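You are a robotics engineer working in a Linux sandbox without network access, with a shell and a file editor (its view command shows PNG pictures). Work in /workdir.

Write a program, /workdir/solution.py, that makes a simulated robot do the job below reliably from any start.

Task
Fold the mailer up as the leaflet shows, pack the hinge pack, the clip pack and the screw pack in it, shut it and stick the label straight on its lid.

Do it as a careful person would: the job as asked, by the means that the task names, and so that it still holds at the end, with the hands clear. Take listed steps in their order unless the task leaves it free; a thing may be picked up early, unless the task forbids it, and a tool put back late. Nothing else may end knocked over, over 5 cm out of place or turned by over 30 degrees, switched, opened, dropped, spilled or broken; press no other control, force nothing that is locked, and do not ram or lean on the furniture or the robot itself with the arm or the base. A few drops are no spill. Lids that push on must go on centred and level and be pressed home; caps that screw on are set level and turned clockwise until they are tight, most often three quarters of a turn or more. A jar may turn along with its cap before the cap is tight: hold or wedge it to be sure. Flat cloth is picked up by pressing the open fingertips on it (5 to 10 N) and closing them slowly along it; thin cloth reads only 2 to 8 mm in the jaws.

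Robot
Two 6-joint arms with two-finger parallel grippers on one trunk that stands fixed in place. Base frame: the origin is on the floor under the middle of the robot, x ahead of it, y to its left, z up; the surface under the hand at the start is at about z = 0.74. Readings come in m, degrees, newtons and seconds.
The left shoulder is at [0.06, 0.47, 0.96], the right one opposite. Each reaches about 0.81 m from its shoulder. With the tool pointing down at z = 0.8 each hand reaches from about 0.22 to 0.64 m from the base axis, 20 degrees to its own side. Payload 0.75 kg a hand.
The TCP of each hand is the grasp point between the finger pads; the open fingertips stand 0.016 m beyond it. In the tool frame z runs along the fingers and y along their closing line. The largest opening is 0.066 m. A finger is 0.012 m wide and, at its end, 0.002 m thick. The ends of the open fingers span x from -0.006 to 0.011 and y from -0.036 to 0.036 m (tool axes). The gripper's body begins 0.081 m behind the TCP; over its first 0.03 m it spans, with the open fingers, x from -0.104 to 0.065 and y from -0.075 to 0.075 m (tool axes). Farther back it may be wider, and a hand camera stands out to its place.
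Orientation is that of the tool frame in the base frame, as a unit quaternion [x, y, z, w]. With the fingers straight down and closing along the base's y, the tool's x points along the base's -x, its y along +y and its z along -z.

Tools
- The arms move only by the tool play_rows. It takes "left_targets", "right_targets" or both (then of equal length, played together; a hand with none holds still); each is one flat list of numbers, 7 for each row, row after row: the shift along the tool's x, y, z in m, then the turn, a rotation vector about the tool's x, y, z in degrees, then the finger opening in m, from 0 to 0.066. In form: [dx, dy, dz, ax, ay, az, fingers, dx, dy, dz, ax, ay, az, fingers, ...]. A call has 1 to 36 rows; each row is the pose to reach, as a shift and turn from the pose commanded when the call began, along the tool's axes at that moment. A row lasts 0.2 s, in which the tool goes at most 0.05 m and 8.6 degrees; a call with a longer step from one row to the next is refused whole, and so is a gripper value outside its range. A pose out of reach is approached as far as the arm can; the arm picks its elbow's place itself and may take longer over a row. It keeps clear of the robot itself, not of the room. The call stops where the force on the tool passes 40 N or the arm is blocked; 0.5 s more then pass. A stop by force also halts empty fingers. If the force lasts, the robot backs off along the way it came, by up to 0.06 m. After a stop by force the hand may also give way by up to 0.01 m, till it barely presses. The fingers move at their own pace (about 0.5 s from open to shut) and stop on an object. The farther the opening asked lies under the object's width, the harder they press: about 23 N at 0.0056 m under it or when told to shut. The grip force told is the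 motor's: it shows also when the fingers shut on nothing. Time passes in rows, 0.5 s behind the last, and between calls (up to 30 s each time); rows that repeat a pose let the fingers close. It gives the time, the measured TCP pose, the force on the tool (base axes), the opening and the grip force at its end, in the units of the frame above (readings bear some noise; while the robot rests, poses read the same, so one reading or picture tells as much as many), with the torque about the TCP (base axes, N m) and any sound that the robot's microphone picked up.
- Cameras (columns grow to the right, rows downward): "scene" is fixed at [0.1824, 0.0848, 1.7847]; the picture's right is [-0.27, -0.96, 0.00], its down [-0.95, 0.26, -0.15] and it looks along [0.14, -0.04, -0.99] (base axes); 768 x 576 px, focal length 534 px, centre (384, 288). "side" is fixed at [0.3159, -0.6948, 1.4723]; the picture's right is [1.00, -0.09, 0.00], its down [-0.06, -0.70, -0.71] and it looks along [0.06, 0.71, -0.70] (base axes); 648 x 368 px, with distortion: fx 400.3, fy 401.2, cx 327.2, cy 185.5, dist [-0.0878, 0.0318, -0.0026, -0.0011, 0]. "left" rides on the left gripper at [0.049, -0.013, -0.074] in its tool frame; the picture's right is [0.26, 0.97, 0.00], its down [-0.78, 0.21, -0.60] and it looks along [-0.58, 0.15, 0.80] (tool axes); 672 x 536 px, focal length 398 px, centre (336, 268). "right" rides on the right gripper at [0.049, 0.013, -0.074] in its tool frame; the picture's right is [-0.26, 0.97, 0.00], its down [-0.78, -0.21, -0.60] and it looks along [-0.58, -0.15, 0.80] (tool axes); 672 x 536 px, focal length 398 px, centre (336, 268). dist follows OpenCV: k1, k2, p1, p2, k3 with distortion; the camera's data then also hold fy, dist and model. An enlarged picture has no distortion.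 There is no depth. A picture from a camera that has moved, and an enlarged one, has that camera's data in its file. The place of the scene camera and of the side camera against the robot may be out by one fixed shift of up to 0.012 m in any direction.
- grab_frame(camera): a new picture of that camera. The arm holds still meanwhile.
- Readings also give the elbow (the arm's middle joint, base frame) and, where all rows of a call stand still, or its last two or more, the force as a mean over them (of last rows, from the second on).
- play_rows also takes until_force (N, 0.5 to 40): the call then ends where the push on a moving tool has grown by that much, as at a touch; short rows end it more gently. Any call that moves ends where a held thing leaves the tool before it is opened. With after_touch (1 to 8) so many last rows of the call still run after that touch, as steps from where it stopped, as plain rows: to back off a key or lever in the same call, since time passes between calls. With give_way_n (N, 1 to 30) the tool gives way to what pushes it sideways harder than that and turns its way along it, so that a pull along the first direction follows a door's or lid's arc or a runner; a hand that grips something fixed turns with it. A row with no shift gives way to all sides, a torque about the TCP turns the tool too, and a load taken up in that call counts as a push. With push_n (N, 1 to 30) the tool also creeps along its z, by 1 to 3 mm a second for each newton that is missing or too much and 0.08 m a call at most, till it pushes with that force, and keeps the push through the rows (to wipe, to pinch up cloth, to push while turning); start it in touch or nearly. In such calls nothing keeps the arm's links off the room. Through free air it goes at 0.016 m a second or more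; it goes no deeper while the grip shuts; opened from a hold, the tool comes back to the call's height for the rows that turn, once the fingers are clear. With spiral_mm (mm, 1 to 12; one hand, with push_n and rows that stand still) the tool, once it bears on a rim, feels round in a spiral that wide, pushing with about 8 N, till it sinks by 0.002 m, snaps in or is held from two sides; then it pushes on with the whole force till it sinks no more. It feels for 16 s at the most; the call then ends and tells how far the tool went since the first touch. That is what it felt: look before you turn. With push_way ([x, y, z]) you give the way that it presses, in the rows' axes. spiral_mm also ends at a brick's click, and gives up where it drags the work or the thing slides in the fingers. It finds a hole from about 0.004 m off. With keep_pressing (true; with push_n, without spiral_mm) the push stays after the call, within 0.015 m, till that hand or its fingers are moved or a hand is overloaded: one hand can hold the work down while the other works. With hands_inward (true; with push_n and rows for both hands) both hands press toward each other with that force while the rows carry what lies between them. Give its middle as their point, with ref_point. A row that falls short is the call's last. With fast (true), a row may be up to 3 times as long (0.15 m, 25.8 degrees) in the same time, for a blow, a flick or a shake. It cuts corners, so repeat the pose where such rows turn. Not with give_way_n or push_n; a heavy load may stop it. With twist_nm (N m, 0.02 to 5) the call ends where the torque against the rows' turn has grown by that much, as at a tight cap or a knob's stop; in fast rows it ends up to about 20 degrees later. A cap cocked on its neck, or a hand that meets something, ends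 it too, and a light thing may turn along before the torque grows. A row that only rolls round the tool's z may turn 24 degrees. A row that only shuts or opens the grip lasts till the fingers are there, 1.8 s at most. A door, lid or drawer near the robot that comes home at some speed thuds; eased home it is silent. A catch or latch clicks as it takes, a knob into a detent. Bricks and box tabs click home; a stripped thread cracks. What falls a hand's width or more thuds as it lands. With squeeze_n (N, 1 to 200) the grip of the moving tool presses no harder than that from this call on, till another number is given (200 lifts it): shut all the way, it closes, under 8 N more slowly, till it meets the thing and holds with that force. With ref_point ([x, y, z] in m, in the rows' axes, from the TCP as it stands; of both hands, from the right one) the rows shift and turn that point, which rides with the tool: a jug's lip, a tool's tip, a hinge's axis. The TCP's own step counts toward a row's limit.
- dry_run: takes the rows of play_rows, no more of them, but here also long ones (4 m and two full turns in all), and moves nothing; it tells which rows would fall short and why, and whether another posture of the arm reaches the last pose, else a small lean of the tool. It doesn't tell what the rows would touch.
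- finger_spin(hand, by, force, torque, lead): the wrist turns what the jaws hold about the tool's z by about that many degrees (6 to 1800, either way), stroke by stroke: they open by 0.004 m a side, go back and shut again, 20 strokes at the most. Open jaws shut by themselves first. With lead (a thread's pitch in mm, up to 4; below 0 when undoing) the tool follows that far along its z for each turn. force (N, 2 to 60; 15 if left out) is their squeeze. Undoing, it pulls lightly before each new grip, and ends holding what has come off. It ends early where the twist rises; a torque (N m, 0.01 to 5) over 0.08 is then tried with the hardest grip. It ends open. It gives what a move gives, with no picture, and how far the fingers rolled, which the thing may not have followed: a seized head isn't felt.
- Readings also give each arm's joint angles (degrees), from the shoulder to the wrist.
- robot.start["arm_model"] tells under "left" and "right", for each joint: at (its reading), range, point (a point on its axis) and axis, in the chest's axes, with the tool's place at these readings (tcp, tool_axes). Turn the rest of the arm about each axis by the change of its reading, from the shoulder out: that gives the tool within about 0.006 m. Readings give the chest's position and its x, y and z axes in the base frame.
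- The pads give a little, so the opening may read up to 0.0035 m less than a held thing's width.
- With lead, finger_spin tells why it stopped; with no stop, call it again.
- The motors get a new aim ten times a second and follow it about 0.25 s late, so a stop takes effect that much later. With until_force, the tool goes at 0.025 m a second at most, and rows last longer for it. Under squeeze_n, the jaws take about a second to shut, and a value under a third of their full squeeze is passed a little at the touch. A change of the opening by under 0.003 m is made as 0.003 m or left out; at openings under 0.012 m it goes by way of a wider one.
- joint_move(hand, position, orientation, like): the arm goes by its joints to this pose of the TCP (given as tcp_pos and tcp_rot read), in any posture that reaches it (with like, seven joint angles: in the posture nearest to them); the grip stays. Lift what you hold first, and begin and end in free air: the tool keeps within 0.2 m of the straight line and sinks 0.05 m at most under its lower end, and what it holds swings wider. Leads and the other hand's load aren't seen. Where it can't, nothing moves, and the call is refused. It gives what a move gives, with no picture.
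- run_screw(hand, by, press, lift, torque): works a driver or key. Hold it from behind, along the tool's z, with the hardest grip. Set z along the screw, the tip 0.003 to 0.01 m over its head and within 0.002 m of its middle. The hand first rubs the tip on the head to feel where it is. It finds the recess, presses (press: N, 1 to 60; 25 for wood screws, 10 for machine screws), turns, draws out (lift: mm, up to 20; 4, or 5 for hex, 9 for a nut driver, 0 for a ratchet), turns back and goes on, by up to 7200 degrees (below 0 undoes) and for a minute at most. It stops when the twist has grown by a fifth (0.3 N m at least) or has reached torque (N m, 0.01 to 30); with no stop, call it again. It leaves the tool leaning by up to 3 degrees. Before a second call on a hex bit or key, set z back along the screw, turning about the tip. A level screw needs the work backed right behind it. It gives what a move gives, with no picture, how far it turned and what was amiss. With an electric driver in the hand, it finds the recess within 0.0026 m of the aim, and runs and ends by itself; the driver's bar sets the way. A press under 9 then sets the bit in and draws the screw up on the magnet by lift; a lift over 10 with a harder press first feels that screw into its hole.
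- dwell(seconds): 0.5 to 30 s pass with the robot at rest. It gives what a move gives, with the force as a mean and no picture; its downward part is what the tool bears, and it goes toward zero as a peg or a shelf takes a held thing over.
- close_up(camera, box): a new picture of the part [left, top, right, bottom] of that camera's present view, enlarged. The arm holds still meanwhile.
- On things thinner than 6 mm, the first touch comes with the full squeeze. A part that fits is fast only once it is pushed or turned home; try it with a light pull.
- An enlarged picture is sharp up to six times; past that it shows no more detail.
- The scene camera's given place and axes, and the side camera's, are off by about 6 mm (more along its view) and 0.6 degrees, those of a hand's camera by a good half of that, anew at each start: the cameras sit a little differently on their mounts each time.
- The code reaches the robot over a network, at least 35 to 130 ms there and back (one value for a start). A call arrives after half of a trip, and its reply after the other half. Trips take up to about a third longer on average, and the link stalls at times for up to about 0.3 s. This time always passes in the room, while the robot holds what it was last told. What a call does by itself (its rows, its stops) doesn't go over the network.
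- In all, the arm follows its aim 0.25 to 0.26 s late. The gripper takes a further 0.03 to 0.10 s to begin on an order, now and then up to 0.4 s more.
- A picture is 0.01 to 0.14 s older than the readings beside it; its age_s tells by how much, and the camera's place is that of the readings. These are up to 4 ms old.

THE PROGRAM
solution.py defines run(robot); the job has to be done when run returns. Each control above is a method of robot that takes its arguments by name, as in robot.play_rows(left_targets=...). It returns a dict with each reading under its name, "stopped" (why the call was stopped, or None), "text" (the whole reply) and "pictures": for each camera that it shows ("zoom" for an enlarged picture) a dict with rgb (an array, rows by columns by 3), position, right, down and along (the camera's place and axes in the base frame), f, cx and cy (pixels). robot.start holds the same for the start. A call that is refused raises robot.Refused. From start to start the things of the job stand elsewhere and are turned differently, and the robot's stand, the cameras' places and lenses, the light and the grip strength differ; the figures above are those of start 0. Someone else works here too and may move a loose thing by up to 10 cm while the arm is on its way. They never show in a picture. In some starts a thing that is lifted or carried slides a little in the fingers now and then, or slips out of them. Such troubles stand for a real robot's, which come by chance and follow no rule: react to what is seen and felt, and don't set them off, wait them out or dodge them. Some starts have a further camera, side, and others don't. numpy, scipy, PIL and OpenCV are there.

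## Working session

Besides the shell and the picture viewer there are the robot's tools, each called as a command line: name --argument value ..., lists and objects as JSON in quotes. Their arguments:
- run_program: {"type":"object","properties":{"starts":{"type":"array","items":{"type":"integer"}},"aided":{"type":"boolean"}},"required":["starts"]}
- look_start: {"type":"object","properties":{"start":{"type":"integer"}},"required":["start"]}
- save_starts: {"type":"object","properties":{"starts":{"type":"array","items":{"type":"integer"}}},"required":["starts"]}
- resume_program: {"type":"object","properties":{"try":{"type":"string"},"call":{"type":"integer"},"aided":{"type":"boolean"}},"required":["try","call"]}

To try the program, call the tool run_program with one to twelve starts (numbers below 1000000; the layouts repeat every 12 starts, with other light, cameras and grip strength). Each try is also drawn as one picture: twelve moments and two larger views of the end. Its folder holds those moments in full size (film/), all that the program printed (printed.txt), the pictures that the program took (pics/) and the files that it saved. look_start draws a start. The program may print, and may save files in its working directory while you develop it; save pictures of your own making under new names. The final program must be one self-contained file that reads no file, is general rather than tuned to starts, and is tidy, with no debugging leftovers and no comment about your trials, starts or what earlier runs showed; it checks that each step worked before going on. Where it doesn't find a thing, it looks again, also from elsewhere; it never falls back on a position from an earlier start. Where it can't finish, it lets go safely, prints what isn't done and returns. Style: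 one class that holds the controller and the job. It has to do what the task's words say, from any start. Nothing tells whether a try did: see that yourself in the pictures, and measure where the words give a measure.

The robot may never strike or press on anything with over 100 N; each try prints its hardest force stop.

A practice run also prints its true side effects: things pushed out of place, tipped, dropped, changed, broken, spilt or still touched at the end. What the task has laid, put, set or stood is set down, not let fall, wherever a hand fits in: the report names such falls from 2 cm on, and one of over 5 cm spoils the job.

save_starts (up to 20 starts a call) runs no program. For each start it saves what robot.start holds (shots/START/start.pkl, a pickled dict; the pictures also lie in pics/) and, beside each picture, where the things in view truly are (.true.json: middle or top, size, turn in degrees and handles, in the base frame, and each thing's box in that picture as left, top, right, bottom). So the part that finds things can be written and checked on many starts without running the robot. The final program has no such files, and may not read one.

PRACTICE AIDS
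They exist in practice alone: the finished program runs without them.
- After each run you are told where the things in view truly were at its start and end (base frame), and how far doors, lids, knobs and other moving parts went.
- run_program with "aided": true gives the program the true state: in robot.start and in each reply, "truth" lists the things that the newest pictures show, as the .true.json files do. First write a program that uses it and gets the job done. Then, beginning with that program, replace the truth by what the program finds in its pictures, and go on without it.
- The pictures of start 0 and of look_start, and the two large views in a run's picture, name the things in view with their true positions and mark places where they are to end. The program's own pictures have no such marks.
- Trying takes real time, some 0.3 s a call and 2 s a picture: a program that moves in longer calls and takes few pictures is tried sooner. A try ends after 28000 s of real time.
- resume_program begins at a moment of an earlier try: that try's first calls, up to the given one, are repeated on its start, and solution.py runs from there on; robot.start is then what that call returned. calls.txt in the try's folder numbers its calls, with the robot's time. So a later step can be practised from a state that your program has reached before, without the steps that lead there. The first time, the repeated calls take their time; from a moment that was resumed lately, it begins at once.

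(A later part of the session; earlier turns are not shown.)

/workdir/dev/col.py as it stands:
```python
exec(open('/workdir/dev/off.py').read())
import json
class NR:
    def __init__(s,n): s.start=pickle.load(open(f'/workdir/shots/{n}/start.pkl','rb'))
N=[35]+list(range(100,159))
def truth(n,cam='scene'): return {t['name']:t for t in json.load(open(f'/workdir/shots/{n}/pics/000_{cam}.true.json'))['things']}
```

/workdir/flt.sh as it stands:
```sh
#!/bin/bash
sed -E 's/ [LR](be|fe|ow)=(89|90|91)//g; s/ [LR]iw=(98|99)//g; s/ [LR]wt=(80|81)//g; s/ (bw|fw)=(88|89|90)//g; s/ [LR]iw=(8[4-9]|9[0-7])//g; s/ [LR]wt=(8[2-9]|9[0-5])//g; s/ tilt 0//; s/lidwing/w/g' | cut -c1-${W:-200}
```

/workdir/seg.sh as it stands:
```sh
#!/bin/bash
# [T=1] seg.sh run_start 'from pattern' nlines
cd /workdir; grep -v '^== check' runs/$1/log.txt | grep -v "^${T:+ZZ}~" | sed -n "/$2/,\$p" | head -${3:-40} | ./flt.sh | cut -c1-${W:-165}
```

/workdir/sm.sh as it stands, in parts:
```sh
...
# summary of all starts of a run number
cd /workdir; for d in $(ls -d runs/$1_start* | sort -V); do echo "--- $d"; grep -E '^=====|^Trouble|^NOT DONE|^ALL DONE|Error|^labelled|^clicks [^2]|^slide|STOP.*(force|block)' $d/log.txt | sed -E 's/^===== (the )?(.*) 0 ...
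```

```bash
cd /workdir && cat src/c_see.py; W=220 ./seg.sh 103_start43 '===== the right inner wall 0' 20; ls runs/103_start41 | grep look | tail -12
```

```text
    # ------------------------------------------------------------------ seeing the folded mailer
    def placed(self, state):
        """Axes, shift and flat outline of each panel in the base frame."""
        frame, origin = turn("z", state["yaw"]), A([state["x"], state["y"], self.table])
        return {key: (frame @ axes, origin + frame @ shift, shape) for key, (axes, shift, shape) in panels(state).items()}

    def sketch(self, view, state):
        """The mailer as a view from above would show it: 1 on its faces and 2 on cut edges that face up."""
        image, parts = np.zeros(view.rgb.shape[:2], np.uint8), []
        for key, (axes, shift, shape) in self.placed(state).items():
            face = shape @ axes[:, :2].T + shift
            cuts = CUTS[key] @ axes.T + shift
            along = cuts[:, 1] - cuts[:, 0]
            upward = np.cross(along, axes[:, 2]) / norm(along)[:, None]
            upward *= np.sign(((cuts[:, 0] - face.mean(0)) * upward).sum(1))[:, None]
            parts.append((face[:, 2].max(), [face, face + 3 * axes[:, 2]], cuts[upward[:, 2] > 0.6]))
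        for _, faces, cuts in sorted(parts, key=lambda part: part[0]):
            for face in np.round(16 * view.pixel(A(faces)) - 8).astype(np.int32):
                cv2.fillPoly(image, [face], 1, shift=4)
            cv2.polylines(image, np.round(16 * view.pixel(cuts) - 8).astype(np.int32), False, 2, 2, shift=4)
        return image

    def hidden(self, view):
        """The part of a view that the arms hide."""
        if view.hand:
            return self.finger_mask(view, 7)
        mask = np.zeros(view.rgb.shape[:2], np.uint8)
        for h in HANDS:
            q = self.joints(h)
            (place, tool), links = self.true_pose(h, q), chain(h, q + self.zero[h])[1][1:4]
            wider = np.outer([1, 1, 1, 0, 0, 0, 0], [0, self.opening(h) / 2, 0]) + 5
            parts = [place + A(list(product(*zip(low - more, high + more)))) @ tool.T for (low, high), more in zip(HAND_BOXES, wider)]
            parts += [(ends[:, None] + 110 * (CUBE - UP / 2)).reshape(-1, 3) for ends in (links[:2], links[1:])]
            for part in parts:
                cv2.fillConvexPoly(mask, cv2.convexHull(view.pixel(part).clip(-9999, 9999).astype(np.int32)), 1)
        return mask

    def evidence(self, view):
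        """Per pixel: what speaks for a face of the card and for the dashes of a cut edge; what is hidden; how brown it is."""
        red, blue, hidden = view.soft[..., 0], view.soft[..., 2], self.hidden(view)
        ground = view.point(np.moveaxis(np.indices(red.shape)[::-1], 0, -1).astype(float), self.table)
        warmth = (red - blue) / (red + blue + 10)
        rough = (self.cardness(view.soft) > 0.5) & ((abs(ground[..., :2] - [400, 0]) < [250, 480]).all(-1) | bool(view.hand))
        if rough.mean() < 0.003:
            raise Trouble("the mailer is not to be seen")
        card, table = np.median(warmth[rough]), np.median(warmth[~rough])
        brown = (warmth - table) / (card - table)
        face = np.clip((brown - 0.68) / 0.3, -0.5, 0.5) * rough - 0.5 * ~rough
        grey = view.soft.mean(2)
        dashes = np.sqrt(cv2.cornerMinEigenVal(grey, 5).clip(0)) / (cv2.blur(grey, (7, 7)) + 25)
        return face * (hidden == 0), cv2.GaussianBlur(dashes, (0, 0), 1.2) * rough / 0.012, hidden, brown.clip(0, 1)

    def refine(self, view, evidence, state, expected, spread):
        """Draws the mailer's outline and cut edges onto those in the view; also gives the share of its outline found."""
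        (_, dashes, hidden, brown), keys = evidence, list(state)

        def rim(values, offset=0):
            axes, shift, _ = zip(*self.placed(dict(zip(keys, values))).values())
            axes, shift = A(axes)[RIM_PANEL], A(shift)[RIM_PANEL]
            return (axes @ (RIM + offset * UP)[..., None])[..., 0] + shift, (axes @ RIM_ALONG[..., None])[..., 0], axes[..., 2]

        def misfit(values):
            error = ((view.pixel(rim(values, offset)[0]) - at) * normal).sum(1)[good]
            return np.r_[np.arcsinh(error / leeway) / 2, (values - [expected[k] for k in keys]) / [spread[k] for k in keys]]

        values = A([state[key] for key in keys])
        for reach in (9, 5, 3.5):
            image, (points, along, thick) = self.sketch(view, dict(zip(keys, values))), rim(values)
            across = unit(np.cross(along, points - view.place))
            drawn = [map_coordinates(image, view.pixel(points + k * across).T[::-1] - 0.5, order=0) for k in (-2.8, 0, 2.8)]
            shown = map_coordinates(hidden, view.pixel(points).T[::-1] - 0.5, order=0) == 0
            outward = across * np.where(drawn[2] == 0, 1, -1)[:, None]
            cut, outline = drawn[1] == 2, (drawn[0] == 0) != (drawn[2] == 0)
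            offset = 1.5 * np.sign((thick * outward).sum(1))[:, None]
            edge = view.edges(brown, rim(values, offset)[0], along, outward, reach)
            offset *= ~cut[:, None]
            ridge = view.edges(dashes, points, along, outward, reach, ridge=True)
            at, normal, leeway = np.where(cut[:, None], ridge[0], edge[0]), edge[1], reach / 4
            good = np.where(cut, ridge[2] > 1.5, outline & (edge[2] > 0.13)) & shown
            values = least_squares(misfit, values, max_nfev=5).x
        return dict(zip(keys, values)), (edge[2] > 0.13)[outline & shown].sum() / ((outline & shown).sum() + 1)

    def fit(self, view, doubtful=()):
        """Fits the mailer's frame and creases to a view and tells how well; the doubtful creases may be at any angle."""
        evidence = face, dashes, hidden, _ = self.evidence(view)
        cut = (np.maximum(face, 0) + np.minimum(dashes, 2.5) - 0.8) * (hidden == 0)
        area, creases = (norm(self.origin - view.place) / view.f) ** 2, self.folds
        state = expected = {"x": self.origin[0], "y": self.origin[1], "yaw": self.yaw, **creases}
        spread = {**dict.fromkeys(creases, 1.5), "front": 6, "back": 6, "x": 30, "y": 30, "yaw": 30}
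        choices = {key: [side_folds(key[1], angles) for angles in SIDE_STATES] if key[0] == "outer"
                   else LID_STATES if key == "lid"
                   else [{key: a} for a in np.arange(-30 if key[0] in EARS else 0, 120, 2.0)] for key in doubtful}
        spread.update({key: 30 for choice in choices.values() for key in choice[0]})
        if self.locked:             # a rolled side holds the walls upright
            spread.update(front=1.5, back=3)
            choices.update(front=[], back=[])

        def score(state):
            image = self.sketch(view, state)
            strain = sum(4 * abs(state[key] - angle) / spread[key] for key, angle in creases.items())
            return area * (face[image == 1].sum() + cut[image == 2].sum()) - strain

        for step in (8, 4, 4, 2):
            for key in (key for key in state if spread[key] > 2):
                changes = [{key: state[key] + way * step / (1 + (key == "yaw"))} for way in (0, -1, 1)]
                state = max(({**state, **change} for change in changes + choices.get(key, []) * (step > 2)), key=score)
        expected = {key: state[key] if spread[key] > 6 else value for key, value in expected.items()}
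        state, share = self.refine(view, evidence, state, expected, spread)
        self.origin, self.yaw = A([state.pop("x"), state.pop("y"), self.table]), state.pop("yaw")
        self.folds = {key: state[key] if spread[key] > 2 else angle for key, angle in creases.items()}
        return share

    def seek_mailer(self, about):
        """Finds the mailer, as far as it is folded, anywhere on the table and within a quarter turn of that yaw."""
        view = self.scene_view()
        face = self.evidence(view)[0]
        card = cv2.morphologyEx((face > 0).astype(np.uint8), cv2.MORPH_CLOSE, np.ones((5, 5), np.uint8))
        _, _, sizes, middles = cv2.connectedComponentsWithStats(card)
        seen, found = view.point(middles[1 + sizes[1:, 4].argmax()], self.table + 30), []
        for yaw in np.arange(-90, 90, 5.0) + about:
            state = {"x": seen[0], "y": seen[1], "yaw": yaw, **self.folds}
            drawn = view.point(np.argwhere(self.sketch(view, state)).mean(0)[::-1], self.table + 30)
            state["x"], state["y"] = (2 * seen - drawn)[:2]
            gain = face[self.sketch(view, state) > 0].sum() * (1 - abs(yaw - about) / 1200)
            found.append((gain, state["x"], state["y"], wrap(yaw)))
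        _, x, y, self.yaw = max(found)
        self.origin = A([x, y, self.table])

    def look(self, *doubtful):
        """Takes the hands away and measures the mailer anew; seeks it if it is not where it was."""
        self.park(*HANDS)
        folds, yaw, results = self.folds, self.yaw, []
        for about, more in ((None, ()), (yaw, ()), (yaw, ("front", "back")), (yaw + 180, ())):
            self.folds = folds
            if about is not None:
                self.seek_mailer(about)
            view = self.scene_view(self.world([0, 40, 30]), 600)
            results.append((self.fit(view, (*doubtful, *more)), self.origin, self.yaw, self.folds))
            if results[-1][0] > 0.75:
                break
        share, self.origin, self.yaw, self.folds = max(results, key=lambda result: result[0])
        if share < 0.6:
            raise Trouble("the mailer is not as it should be")

    def check_place(self):
        """Makes sure, past the hands, that the mailer still lies where it was."""
        known = origin, yaw, _ = self.origin, self.yaw, self.folds
        share = self.fit(self.scene_view(self.world([0, 40, 30]), 600))
        moved = share < 0.5 or norm(self.origin - origin) > 7 or abs(self.yaw - yaw) > 4
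        self.origin, self.yaw, self.folds = known
        if moved:
            raise Trouble("the mailer has been moved")

    def view_room(self):
        """Notes the post bin and the label feeder as things to keep clear of."""
        view, inside = self.scene_view(), True
        for height in (35, 90):
            colours, grid = self.plan_view(view, self.table + height, 14)
            red, green, blue = np.moveaxis(colours, -1, 0)
            inside = inside & (green - blue > 0.55 * (green + 15)) & (red > 0.95 * green) & (grid[..., 0] > 520)
        rim = grid[cv2.morphologyEx(inside.astype(np.uint8), cv2.MORPH_OPEN, np.ones((2, 2), np.uint8)) > 0]
        x, y, _, yaw = self.seek_label(view)[:4]
        feeder = A(list(product(range(-60, 61, 15), range(-20, 101, 15), [40, FEEDER_HEIGHT]))) @ turn("z", yaw).T
        self.room = np.vstack([ROOM, feeder + [x, y, self.table]]
                              + [np.c_[rim, np.full(len(rim), self.table + height)] for height in (35, 90)])

===== the right inner wall 0 419 765.2
tip [118.77   0.    99.09]
STOP 429 stopped in row 7 (right hand): the held thing left the tool; the commanded pose is now the measured one
TEXT 437 797.1 heard: click, click
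clicks 2
     fit 0.964 [376.5  35.5] -88.1 front=90 back=87 outerR=80 topR=123 innerR=63
===== the right inner wall 1 449 816.9
tip [97.71  0.    0.95]
clicks 0
     fit 0.969 [377.   35.4] -88.2 front=90 back=87 outerR=80 topR=46 innerR=90
===== the right inner wall 2 476 864.0
tip [61.37  0.   30.6 ]
clicks 0
     fit 0.993 [377.1  35. ] -88.0 front=90 back=87 outerR=89 topR=88 innerR=90
===== the right inner wall 3 503 911.5
clicks 0
     fit 0.989 [378.4  34.1] -88.3 front=90 back=87 outerR=90 topR=88 innerR=90
locate hinge pack (array([520.02, 357.77, 739.72]), np.float64(187.7102257634401), array([70, 42, 17])) 8.954370684167673
===== the hinge pack 0 520 937.5
seen hinge pack (array([521.09, 359.5 , 739.72]), np.float64(7.448208020704004), array([70, 42, 17])) 5.779863801003249 [1.07 1.73 0.  ]
s003_look.png
s004_look.png
s005_look.png
s006_look.png
s007_look.png
s008_look.png
s009_look.png
s010_look.png
s011_look.png
s012_look.png
s013_look.png
s014_look.png
```

```bash
cd /workdir && for s in 36 37 38 39 40 41 42 43 44 45 46 47; do echo "$s: $(grep -A6 -E '===== the (left|right) inner wall' runs/103_start$s/log.txt >/dev/null; grep -E 'fit .*outer|^clicks|^tip|===== the (left|right) (inner|side)' runs/103_start$s/log.txt | sed -E 's/===== the (l|r)[a-z]* (inner|side) wall ([0-9]).*/|\1\2\3/; s/ *fit ([0-9.]+).*outer[LR]=([0-9-]+) top[LR]=([0-9-]+) inner[LR]=([0-9-]+).*/(\1 \2,\3,\4)/; s/tip \[ *([-0-9.]+) +[-0-9.]+ +([-0-9.]+) *\]/tip\1,\2/; s/clicks /c/' | tr '\n' ' ')"; done; cat tmp/c7.py
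```

```text
36: |lside0 (0.958 51,44,10) |linner0 tip-119.75,101.97 c0 (0.93 50,42,58) |linner1 tip-88.16,77.07 c0 (0.934 49,44,44) |linner2 tip-95.56,86.16 (0.932 53,41,41) |linner3 tip-94.63,89.9 (0.914 53,41,42) 
37: |lside0 (0.991 49,46,17) |linner0 tip-113.9,98.67 c2 (0.959 89,139,90) |rside0 (0.966 49,47,43) |rinner0 tip94.16,84.36 c2 (0.986 89,129,65) 
38: |lside0 (0.951 4,2,-1) |lside1 (0.954 4,1,5) |lside2 (0.957 52,39,26) |linner0 tip-107.54,98.65 c2 (0.969 89,129,57) |rside0 (0.968 49,48,42) |rinner0 tip92.99,83.88 c2 (0.981 89,56,90) 
39: |lside0 (0.983 51,45,19) |linner0 tip-109.19,99.05 c2 (0.973 89,49,90) |rside0 (0.977 51,45,43) |rinner0 tip92.84,85.68 c2 (0.993 89,51,90) 
40: |lside0 (0.984 50,38,17) |linner0 tip-121.57,101.44 c2 (0.986 89,57,90) |rside0 (0.986 51,40,16) |rinner0 tip118.29,101.52 c2 (0.969 130,97,93) 
41: |lside0 (0.924 52,44,-0) |linner0 tip-126.52,104.1 c2 (0.811 110,74,78) |rside0 (0.996 49,41,25) |rinner0 tip112.03,97.85 c2 (0.971 79,105,82) |rinner1 tip98.45,2.95 c0 (0.884 79,98,95) |rinner2 tip103.62,3.76 c0 (0.963 79,136,90) |rinner3 tip133.04,9.22 c0 (0.993 89,88,90) 
42: |lside0 (0.808 49,40,17) |linner0 tip-118.92,100.7 c2 (0.974 90,100,87) |rside0 (0.98 52,29,25) |rinner0 tip119.54,102.19 c2 (0.979 88,59,90) 
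43: |lside0 (0.956 49,50,5) |linner0 tip-120.46,101.01 c2 (0.942 89,64,90) |rside0 (0.994 48,34,27) |rinner0 tip118.77,99.09 c2 (0.964 80,123,63) |rinner1 tip97.71,0.95 c0 (0.969 80,46,90) |rinner2 tip61.37,30.6 c0 (0.993 89,88,90) |rinner3 c0 (0.989 90,88,90) 
44: |lside0 (0.916 49,33,31) |linner0 tip-115.08,98.35 c2 (0.777 80,45,90) |rside0 (0.986 53,35,24) |rinner0 tip112.46,101.24 c2 (0.993 89,65,90) 
45: |lside0 (0.962 51,58,19) |linner0 tip-98.27,92.7 c2 (0.982 88,123,57) |rside0 (0.977 48,52,5) |rinner0 tip120.14,100.12 c2 (0.993 89,57,90) 
46: |lside0 (0.918 51,46,22) |linner0 tip-107.25,97.36 c2 (0.929 84,92,90) |rside0 (0.991 57,24,30) |rinner0 tip111.28,103.7 c2 (0.99 88,70,90) 
47: |lside0 (0.971 50,46,8) |linner0 tip-119.88,101.74 c2 (0.91 90,46,90) |rside0 (0.991 47,47,12) |rinner0 tip120.37,99.12 c2 (0.955 89,100,91) 
exec(open('/workdir/dev/col.py').read())
rows=[]; j=Job(NR(35))
for f in sys.argv[1:]:
    f=glob.glob('/workdir/runs/'+f+'*.pkl')[0]
    run=os.path.dirname(f); g=undump(f); v=g['view']; cam=v.hand or 'scene'; j.table=g['table']
    n=run.split('start')[1]; p=sorted(glob.glob(f'/workdir/runs/*_start{n}/pics/000_{cam}.png'))[0][:-4]
    d=json.load(open(p+'.json')); d['rgb']=cv2.imread(p+'.png')[:,:,::-1]; cast=j.colour_cast(View(d))
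    j.hidden=lambda view:g['hid']; T=[]
    v.soft=cv2.GaussianBlur(v.rgb.astype(np.float32),(0,0),0.7)/cast
    j.origin,j.yaw,j.folds=g['origin'],g['yaw'],dict(g['folds']); j.locked={m for m in (-1,1) if j.folds['inner',m]>85 and ('outer',m) not in g['doubt']}
    q=Job.fit(j,v,g['doubt']); sk=j.sketch(v,{'x':j.origin[0],'y':j.origin[1],'yaw':j.yaw,**j.folds})
    im=v.rgb[:,:,::-1].copy(); cv2.drawContours(im,cv2.findContours(np.uint8(sk>0),0,1)[0],-1,(255,255,0),1); T.append(im); print(cast,q,j.origin,j.yaw)
    e=j.evidence(v); T.append(np.uint8(np.dstack([e[0]*255+128]*3).clip(0,255))); T.append(np.uint8(np.dstack([e[3]*4]*3).clip(0,255)))
    ys,xs=np.nonzero(sk); c=int(xs.mean()),int(ys.mean()); rows.append(np.hstack([cv2.resize(t[max(0,c[1]-160):c[1]+160,max(0,c[0]-200):c[0]+200],(600,480)) for t in T]))
cv2.imwrite('/workdir/tmp/a.png',np.vstack(rows))
```

```bash
cd /workdir && T=1 W=200 ./seg.sh 103_start36 '===== the left ears 0' 150 | grep -v '^near' | awk 'NR<4 || /fit|=====|nudged/ || NR>62'
```

```text
===== the left ears 0 249 364.3
~ 251 t=371.1 r p=[ 78.8 -16.2  12.2] e=[-1.2 -2.2  1.2] F=[0. 0. 0.] op=0
~ 252 t=371.9 r p=[ 82.9 -15.6   8.3] e=[ 2.9 -1.6 -2.7] F=[0. 0. 0.] op=0
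nudged t=433.8 l p=[-73.1  53.   71.3] err=[-3.1  4.5  1.9] rot=[ 0.4 -0.1  0.2] op=0.0
nudged t=447.1 l p=[-71.9 -59.6  46.9] err=[ 4.1 -7.6 -0.8] rot=[-0.2  0.1 -0.7] op=0.0
     fit 0.931 [377.9 -18.1] -83.9 front=89 back=86 frontEL=87 backEL=86
===== the left side wall 0 283 455.4
     fit 0.879 [379.3 -14.3] -85.6 front=81 back=85
crank 4.0 -0.7 1.3 [-2.33  0.23 -2.26]
~ 314 t=509.6 l p=[-189.2   -5.    43.7] e=[-0.2  3.  -1.9] F=[0. 0. 0.] op=66 | r p=[ 82.  -16.    1.8] e=[ 2.  -2.  -1.2] F=[ -0.   0. -18.] op=0
~ 316 t=521.5 l p=[-209.6  -16.2   34.4] e=[-1.6 -0.1 -0.3] F=[0. 0. 0.] op=66 | r p=[ 82.1 -16.1   1.8] e=[ 2.1 -2.1 -1.2] F=[ -0.   0. -18.] op=0
~ 317 t=522.2 l p=[-207.9  -14.2   35. ] e=[0.1 1.8 0.3] F=[0. 0. 0.] op=66 | r p=[ 82.1 -16.1   1.8] e=[ 2.1 -2.1 -1.2] F=[ -0.   0. -18.] op=0
~ 318 t=523.0 l p=[-206.9  -15.6   34.5] e=[ 1.1  0.5 -0.2] F=[0. 0. 0.] op=66 | r p=[ 82.1 -16.1   1.8] e=[ 2.1 -2.1 -1.2] F=[ -0.   0. -18.] op=0
~ 319 t=524.1 l p=[-207.5  -17.7   27.3] e=[ 0.5 -1.7 -0.4] F=[ 0.  0. -3.] op=65 | r p=[ 82.2 -16.    1.7] e=[ 2.2 -2.  -1.3] F=[ -0.   0. -18.] op=0
~ 320 t=526.3 l p=[-176.3  -17.8   27.8] e=[ 1.7 -1.8  0.6] F=[ 1.   0.  -0.3] op=66 | r p=[ 82.1 -16.1   1.8] e=[ 2.1 -2.1 -1.2] F=[ -0.8   0.  -18. ] op=0
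~ 321 t=530.5 l p=[-78.1 -19.9 102.4] e=[ 2.9 -3.8  2.2] F=[1.7 0.  0. ] op=66 | r p=[ 82.2 -16.1   1.8] e=[ 2.2 -2.1 -1.2] F=[ -1.4   0.  -18. ] op=0
~ 322 t=531.8 l p=[-66.1 -22.2  99.3] e=[ 4.5 -6.1  1.4] F=[ 3.4  0.  -2.5] op=66 | r p=[ 82.1 -16.    1.7] e=[ 2.1 -2.  -1.3] F=[ -2.7   0.  -18. ] op=0
  more -3.6 -1.5
~ 323 t=532.8 l p=[-65.7 -22.4  99. ] e=[ 4.8 -6.3  1.1] F=[ 2.   0.  -1.9] op=66 | r p=[ 82.1 -16.    1.7] e=[ 2.1 -2.  -1.3] F=[ -1.6  -0.  -18. ] op=0
~ 324 t=534.4 l p=[-57.  -23.1  85.4] e=[ 3.9 -6.7 -0.8] F=[ 0.3  0.  -4.2] op=65 | r p=[ 81.9 -15.9   1.7] e=[ 1.9 -1.9 -1.3] F=[ -0.2   0.  -18. ] op=0
  more -2.3 -1.1
~ 325 t=535.3 l p=[-56.5 -23.   85. ] e=[ 4.4 -6.6 -1.2] F=[-0.1  0.  -3.1] op=65 | r p=[ 81.9 -16.    1.7] e=[ 1.9 -2.  -1.3] F=[  0.1  -0.  -18. ] op=0
  more -2.9 -1.5
~ 326 t=536.3 l p=[-56.6 -22.9  84.9] e=[ 4.3 -6.5 -1.3] F=[-0.3  0.  -2.8] op=65 | r p=[ 81.9 -16.    1.8] e=[ 1.9 -2.  -1.2] F=[  0.2  -0.  -18. ] op=0
~ 328 t=542.8 l p=[-66.2 -18.8  96.5] e=[ 2.  -2.6  0. ] F=[0. 0. 0.] op=66 | r p=[ 81.9 -16.    1.8] e=[ 1.9 -2.  -1.2] F=[ -0.   0. -18.] op=0
~ 329 t=544.1 l p=[-87.2 -18.3 147.1] e=[ 1.  -2.1  0.6] F=[0. 0. 0.] op=66 | r p=[ 81.9 -16.    1.8] e=[ 1.9 -2.  -1.2] F=[ -0.   0. -18.] op=0
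~ 330 t=547.5 r p=[ 83.4 -14.9  83. ] e=[ 3.4 -0.9 -2. ] F=[0. 0. 0.] op=10
     fit 0.958 [381. -17.] -85.8 front=81 back=84 outerL=51 topL=44 innerL=10
===== the left inner wall 0 332 551.4
~ 334 t=555.6 r p=[ 77.5 -15.1  11.4] e=[-2.5 -1.1  0.4] F=[0. 0. 0.] op=0
~ 335 t=556.5 r p=[ 80.5 -13.5   8.9] e=[ 0.5  0.5 -2.1] F=[0. 0. 0.] op=0
~ 336 t=557.2 r p=[ 81.  -14.1  11. ] e=[ 1.  -0.1  0. ] F=[0. 0. 0.] op=0
~ 337 t=558.0 r p=[ 80.2 -14.6  11.2] e=[ 0.2 -0.6  0.2] F=[0. 0. 0.] op=0
~ 338 t=559.8 r p=[ 80.7 -14.4   1.7] e=[ 0.7 -0.4 -1.3] F=[  0.   0. -18.] op=0
~ 340 t=565.3 l p=[-71.4  51.8  70.1] e=[-1.4  3.3  0.7] F=[ 0.  -0.8 -0.1] op=0 | r p=[ 80.3 -14.7   1.6] e=[ 0.3 -0.7 -1.4] F=[  0.    0.7 -18. ] op=0
nudged t=565.3 l p=[-71.4  51.8  70.1] err=[-1.4  3.3  0.7] rot=[0.4 0.1 0.1] op=0.0
~ 341 t=566.7 l p=[-71.2  86.3  61.4] e=[-1.2  0.5 -0.4] F=[0. 0. 0.] op=0 | r p=[ 80.4 -14.6   1.7] e=[ 0.4 -0.6 -1.3] F=[  0.   0. -18.] op=0
~ 342 t=567.8 l p=[-122.9  112.7   89.3] e=[-5.2  2.7  0.2] F=[0. 0. 0.] op=0 | r p=[ 80.4 -14.5   1.7] e=[ 0.4 -0.5 -1.3] F=[  0.   0. -18.] op=0
tip [-119.75    0.    101.97]
~ 344 t=577.6 l p=[-81.9 -18.3  51.1] e=[ 1.9 -1.5  2.2] F=[ 2.5  0.  -4. ] op=31 | r p=[ 80.8 -14.7   1.7] e=[ 0.8 -0.7 -1.3] F=[ -2.   0. -18.] op=0
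~ 345 t=580.8 l p=[-84.9 -16.6  12.3] e=[0.1 0.3 0.5] F=[0. 0. 0.] op=28 | r p=[ 80.7 -14.7   1.7] e=[ 0.7 -0.7 -1.3] F=[  0.   0. -18.] op=0
~ 346 t=581.7 l p=[-88.6 -15.8  12.8] e=[-0.1  1.2  0.9] F=[0. 0. 0.] op=20 | r p=[ 80.9 -14.7   1.7] e=[ 0.9 -0.7 -1.3] F=[  0.   0. -18.] op=0
STOP 347 stopped in row 2 (left hand): the held thing left the tool; the commanded pose is now the measured one
~ 348 t=583.9 l p=[-91.  -14.9  13.3] e=[-0.   2.1  1.4] F=[0. 0. 0.] op=17 | r p=[ 80.8 -14.8   1.6] e=[ 0.8 -0.8 -1.4] F=[  0.   0. -18.] op=0
~ 348 t=583.9 l p=[-91.  -14.9  13.3] e=[-0.   2.1  1.4] F=[0. 0. 0.] op=17 | r p=[ 80.8 -14.8   1.6] e=[ 0.8 -0.8 -1.4] F=[  0.   0. -18.] op=0
~ 349 t=584.8 l p=[-92.6 -15.2  12.4] e=[0.4 1.8 0.5] F=[0. 0. 0.] op=12 | r p=[ 80.7 -15.1   1.4] e=[ 0.7 -1.1 -1.6] F=[  0.   0. -18.] op=0
~ 350 t=586.0 l p=[-93.6 -15.5  12.1] e=[-0.1  1.5  0.1] F=[0. 0. 0.] op=9 | r p=[ 80.8 -15.2   1.4] e=[ 0.8 -1.2 -1.6] F=[  0.   0. -18.] op=0
~ 351 t=587.0 l p=[-93.6 -15.8  11.9] e=[-1.6  1.2 -0. ] F=[0. 0. 0.] op=8 | r p=[ 80.7 -15.2   1.4] e=[ 0.7 -1.2 -1.6] F=[  0.   0. -18.] op=0
~ 352 t=587.9 l p=[-93.6 -15.8  11.9] e=[-1.6  1.2 -0. ] F=[0. 0. 0.] op=8 | r p=[ 80.7 -15.2   1.4] e=[ 0.7 -1.2 -1.6] F=[  0.   0. -18.] op=0
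~ 353 t=590.3 l p=[-93.7 -15.6  11.8] e=[-1.7  1.4 -0.1] F=[  0.   0. -16.] op=8 | r p=[ 80.7 -15.1   1.3] e=[ 0.7 -1.1 -1.7] F=[  0.   0. -18.] op=0
~ 354 t=593.0 l p=[-93.4 -16.6  77.4] e=[-1.4  0.4 -4.5] F=[0. 0. 0.] op=31 | r p=[ 80.8 -15.3   1.4] e=[ 0.8 -1.3 -1.6] F=[  0.   0. -18.] op=0
~ 357 t=595.5 l p=[-94.2 -14.5  71. ] e=[-1.2 -0.5  1. ] F=[0. 0. 0.] op=0 | r p=[ 80.8 -15.3   1.4] e=[ 0.8 -1.3 -1.6] F=[  0.   0. -18.] op=0
~ 358 t=596.3 l p=[-93.7 -14.1  68.1] e=[-0.7 -0.1 -1.9] F=[0. 0. 0.] op=0 | r p=[ 80.8 -15.3   1.4] e=[ 0.8 -1.3 -1.6] F=[  0.   0. -18.] op=0
~ 359 t=597.0 l p=[-92.4 -14.4  69.6] e=[ 0.6 -0.4 -0.4] F=[0. 0. 0.] op=0 | r p=[ 80.8 -15.3   1.4] e=[ 0.8 -1.3 -1.6] F=[  0.   0. -18.] op=0
~ 360 t=599.8 l p=[-95.  -14.4  58.5] e=[-2.  -0.4  0.5] F=[  0.   0. -15.] op=0 | r p=[ 80.8 -15.2   1.3] e=[ 0.8 -1.2 -1.7] F=[  0.   0. -18.] op=0
~ 361 t=602.5 l p=[-91.7 -12.1 116.6] e=[ 1.3  1.9 -1.4] F=[0. 0. 0.] op=10 | r p=[ 80.8 -15.3   1.4] e=[ 0.8 -1.3 -1.6] F=[  0.   0. -18.] op=0
clicks 0
~ 362 t=605.9 r p=[ 77.3 -13.4  93.2] e=[-2.7  0.6  8.2] F=[0. 0. 0.] op=10
     fit 0.93 [380.7 -17.6] -85.2 front=84 back=83 outerL=50 topL=42 innerL=58
===== the left inner wall 1 365 609.1
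~ 367 t=613.4 r p=[ 80.  -16.7  11.3] e=[-0.  -2.7  0.3] F=[0. 0. 0.] op=0
~ 368 t=614.1 r p=[ 80.2 -15.3   9.1] e=[ 0.2 -1.3 -1.9] F=[0. 0. 0.] op=0
~ 369 t=614.9 r p=[ 79.7 -14.2  10.2] e=[-0.3 -0.2 -0.8] F=[0. 0. 0.] op=0
~ 370 t=615.6 r p=[ 80.3 -14.3  10.6] e=[ 0.3 -0.3 -0.4] F=[0. 0. 0.] op=0
~ 371 t=617.4 r p=[ 80.1 -15.3   1.7] e=[ 0.1 -1.3 -1.3] F=[  0.   0. -18.] op=0
~ 373 t=623.0 l p=[-72.4  51.5  70.2] e=[-2.4  3.1  0.8] F=[ 0.  -0.8 -0.1] op=0 | r p=[ 79.8 -15.5   1.7] e=[-0.2 -1.5 -1.3] F=[  0.    0.7 -18. ] op=0
nudged t=623.0 l p=[-72.4  51.5  70.2] err=[-2.4  3.1  0.8] rot=[ 0.3 -0.   0.2] op=0.0
~ 374 t=624.3 l p=[-70.1  86.6  60.7] e=[-0.1  0.8 -1.1] F=[0. 0. 0.] op=0 | r p=[ 79.9 -15.4   1.7] e=[-0.1 -1.4 -1.3] F=[  0.   0. -18.] op=0
~ 375 t=625.5 l p=[-118.2  112.8   89.8] e=[-0.5  2.8  0.8] F=[0. 0. 0.] op=0 | r p=[ 79.9 -15.4   1.7] e=[-0.1 -1.4 -1.3] F=[  0.   0. -18.] op=0
tip [-88.16   0.    77.07]
~ 377 t=635.9 l p=[-79.4 -24.5  44.6] e=[ 4.5 -7.7 -4.3] F=[ 2.5  0.  -4. ] op=44 | r p=[ 80.1 -15.6   1.7] e=[ 0.1 -1.6 -1.3] F=[ -2.   0. -18.] op=0
~ 378 t=639.1 l p=[-85.3 -18.3  10.3] e=[-0.3 -1.3 -1.5] F=[0. 0. 0.] op=28 | r p=[ 79.9 -15.6   1.7] e=[-0.1 -1.6 -1.3] F=[  0.   0. -18.] op=0
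~ 379 t=640.1 l p=[-88.7 -16.9  11.6] e=[-0.2  0.1 -0.2] F=[0. 0. 0.] op=21 | r p=[ 80.2 -15.6   1.7] e=[ 0.2 -1.6 -1.3] F=[  0.   0. -18.] op=0
~ 380 t=641.0 l p=[-91.2 -16.   11.2] e=[-0.2  1.  -0.6] F=[0. 0. 0.] op=15 | r p=[ 80.3 -15.5   1.7] e=[ 0.3 -1.5 -1.3] F=[  0.   0. -18.] op=0
~ 381 t=642.0 l p=[-93.2 -16.1  12. ] e=[-0.2  0.8  0.1] F=[0. 0. 0.] op=11 | r p=[ 80.3 -15.5   1.7] e=[ 0.3 -1.5 -1.3] F=[  0.   0. -18.] op=0
~ 382 t=643.5 l p=[-93.8 -16.1  12.1] e=[-0.3  0.9  0.2] F=[0. 0. 0.] op=10 | r p=[ 80.3 -15.5   1.7] e=[ 0.3 -1.5 -1.3] F=[  0.   0. -18.] op=0
~ 383 t=644.4 l p=[-93.9 -16.1  12.1] e=[-1.9  0.9  0.1] F=[0. 0. 0.] op=9 | r p=[ 80.3 -15.5   1.7] e=[ 0.3 -1.5 -1.3] F=[  0.   0. -18.] op=0
~ 384 t=645.4 l p=[-93.9 -16.1  12.1] e=[-1.9  0.9  0.1] F=[0. 0. 0.] op=9 | r p=[ 80.3 -15.5   1.7] e=[ 0.3 -1.5 -1.3] F=[  0.   0. -18.] op=0
~ 385 t=647.8 l p=[-94.  -15.9  11.6] e=[-2.   1.1 -0.4] F=[  0.   0. -16.] op=9 | r p=[ 80.3 -15.4   1.6] e=[ 0.3 -1.4 -1.4] F=[  0.   0. -18.] op=0
~ 386 t=650.6 l p=[-92.9 -16.7  82.3] e=[-0.9  0.3  0.3] F=[0. 0. 0.] op=30 | r p=[ 80.3 -15.5   1.7] e=[ 0.3 -1.5 -1.3] F=[  0.   0. -18.] op=0
~ 388 t=652.3 l p=[-92.8 -14.3  69.3] e=[ 0.2 -0.3 -0.7] F=[0. 0. 0.] op=0 | r p=[ 80.3 -15.5   1.6] e=[ 0.3 -1.5 -1.4] F=[  0.   0. -18.] op=0
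~ 389 t=655.1 l p=[-94.8 -14.8  58.3] e=[-1.8 -0.8  0.3] F=[  0.   0. -15.] op=0 | r p=[ 80.3 -15.4   1.5] e=[ 0.3 -1.4 -1.5] F=[  0.   0. -18.] op=0
~ 390 t=657.9 l p=[-93.4 -13.8 115.7] e=[-0.4  0.2 -2.3] F=[0. 0. 0.] op=10 | r p=[ 80.3 -15.6   1.6] e=[ 0.3 -1.6 -1.4] F=[  0.   0. -18.] op=0
clicks 0
~ 391 t=661.2 r p=[ 77.6 -15.7  85.3] e=[-2.4 -1.7  0.3] F=[0. 0. 0.] op=10
     fit 0.934 [379.4 -20.2] -84.5 front=86 back=84 outerL=49 topL=44 innerL=44
===== the left inner wall 2 393 663.8
~ 395 t=670.4 l p=[-44.  -13.6  10.3] e=[ 1.   0.4 -0.7] F=[0. 0. 0.] op=0 | r p=[ 77.3 -13.3  12. ] e=[-2.7  0.7  1. ] F=[0. 0. 0.] op=0
~ 396 t=671.1 l p=[-44.6 -14.   10.5] e=[ 0.4 -0.  -0.5] F=[0. 0. 0.] op=0 | r p=[ 80.6 -16.7   8.5] e=[ 0.6 -2.7 -2.5] F=[0. 0. 0.] op=0
~ 397 t=671.9 r p=[ 80.4 -13.6  10.2] e=[ 0.4  0.4 -0.8] F=[0. 0. 0.] op=0
~ 398 t=672.6 r p=[ 80.9 -15.4  10.5] e=[ 0.9 -1.4 -0.5] F=[0. 0. 0.] op=0
~ 399 t=673.4 r p=[ 81.  -15.2  10.8] e=[ 1.  -1.2 -0.2] F=[0. 0. 0.] op=0
~ 400 t=674.8 l p=[-45.4 -13.9   2.8] e=[-0.4  0.1 -0.2] F=[  0.   0. -12.] op=0 | r p=[ 82.6 -13.7   1.6] e=[ 2.6  0.3 -1.4] F=[  0.   0. -12.] op=0
~ 401 t=675.7 l p=[-58.4  -9.2   3.1] e=[-7.1 -0.6  0.1] F=[ -1.8   1.6 -12. ] op=0 | r p=[ 76.3 -18.8   1.8] e=[ 3.1  1.8 -1.2] F=[ -1.9  -1.7 -12. ] op=0
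~ 402 t=676.7 l p=[-60.1  -7.5   2.9] e=[-8.9  1.  -0.1] F=[ -0.1   1.8 -12. ] op=0 | r p=[ 75.2 -20.    1.6] e=[ 2.   0.6 -1.4] F=[ -2.3  -2.  -12. ] op=0
~ 403 t=677.6 l p=[-60.2  -7.5   2.9] e=[-8.9  1.  -0.1] F=[  1.6   1.6 -12. ] op=0 | r p=[ 75.2 -20.1   1.7] e=[ 2.   0.5 -1.3] F=[ -2.3  -2.  -12. ] op=0
```

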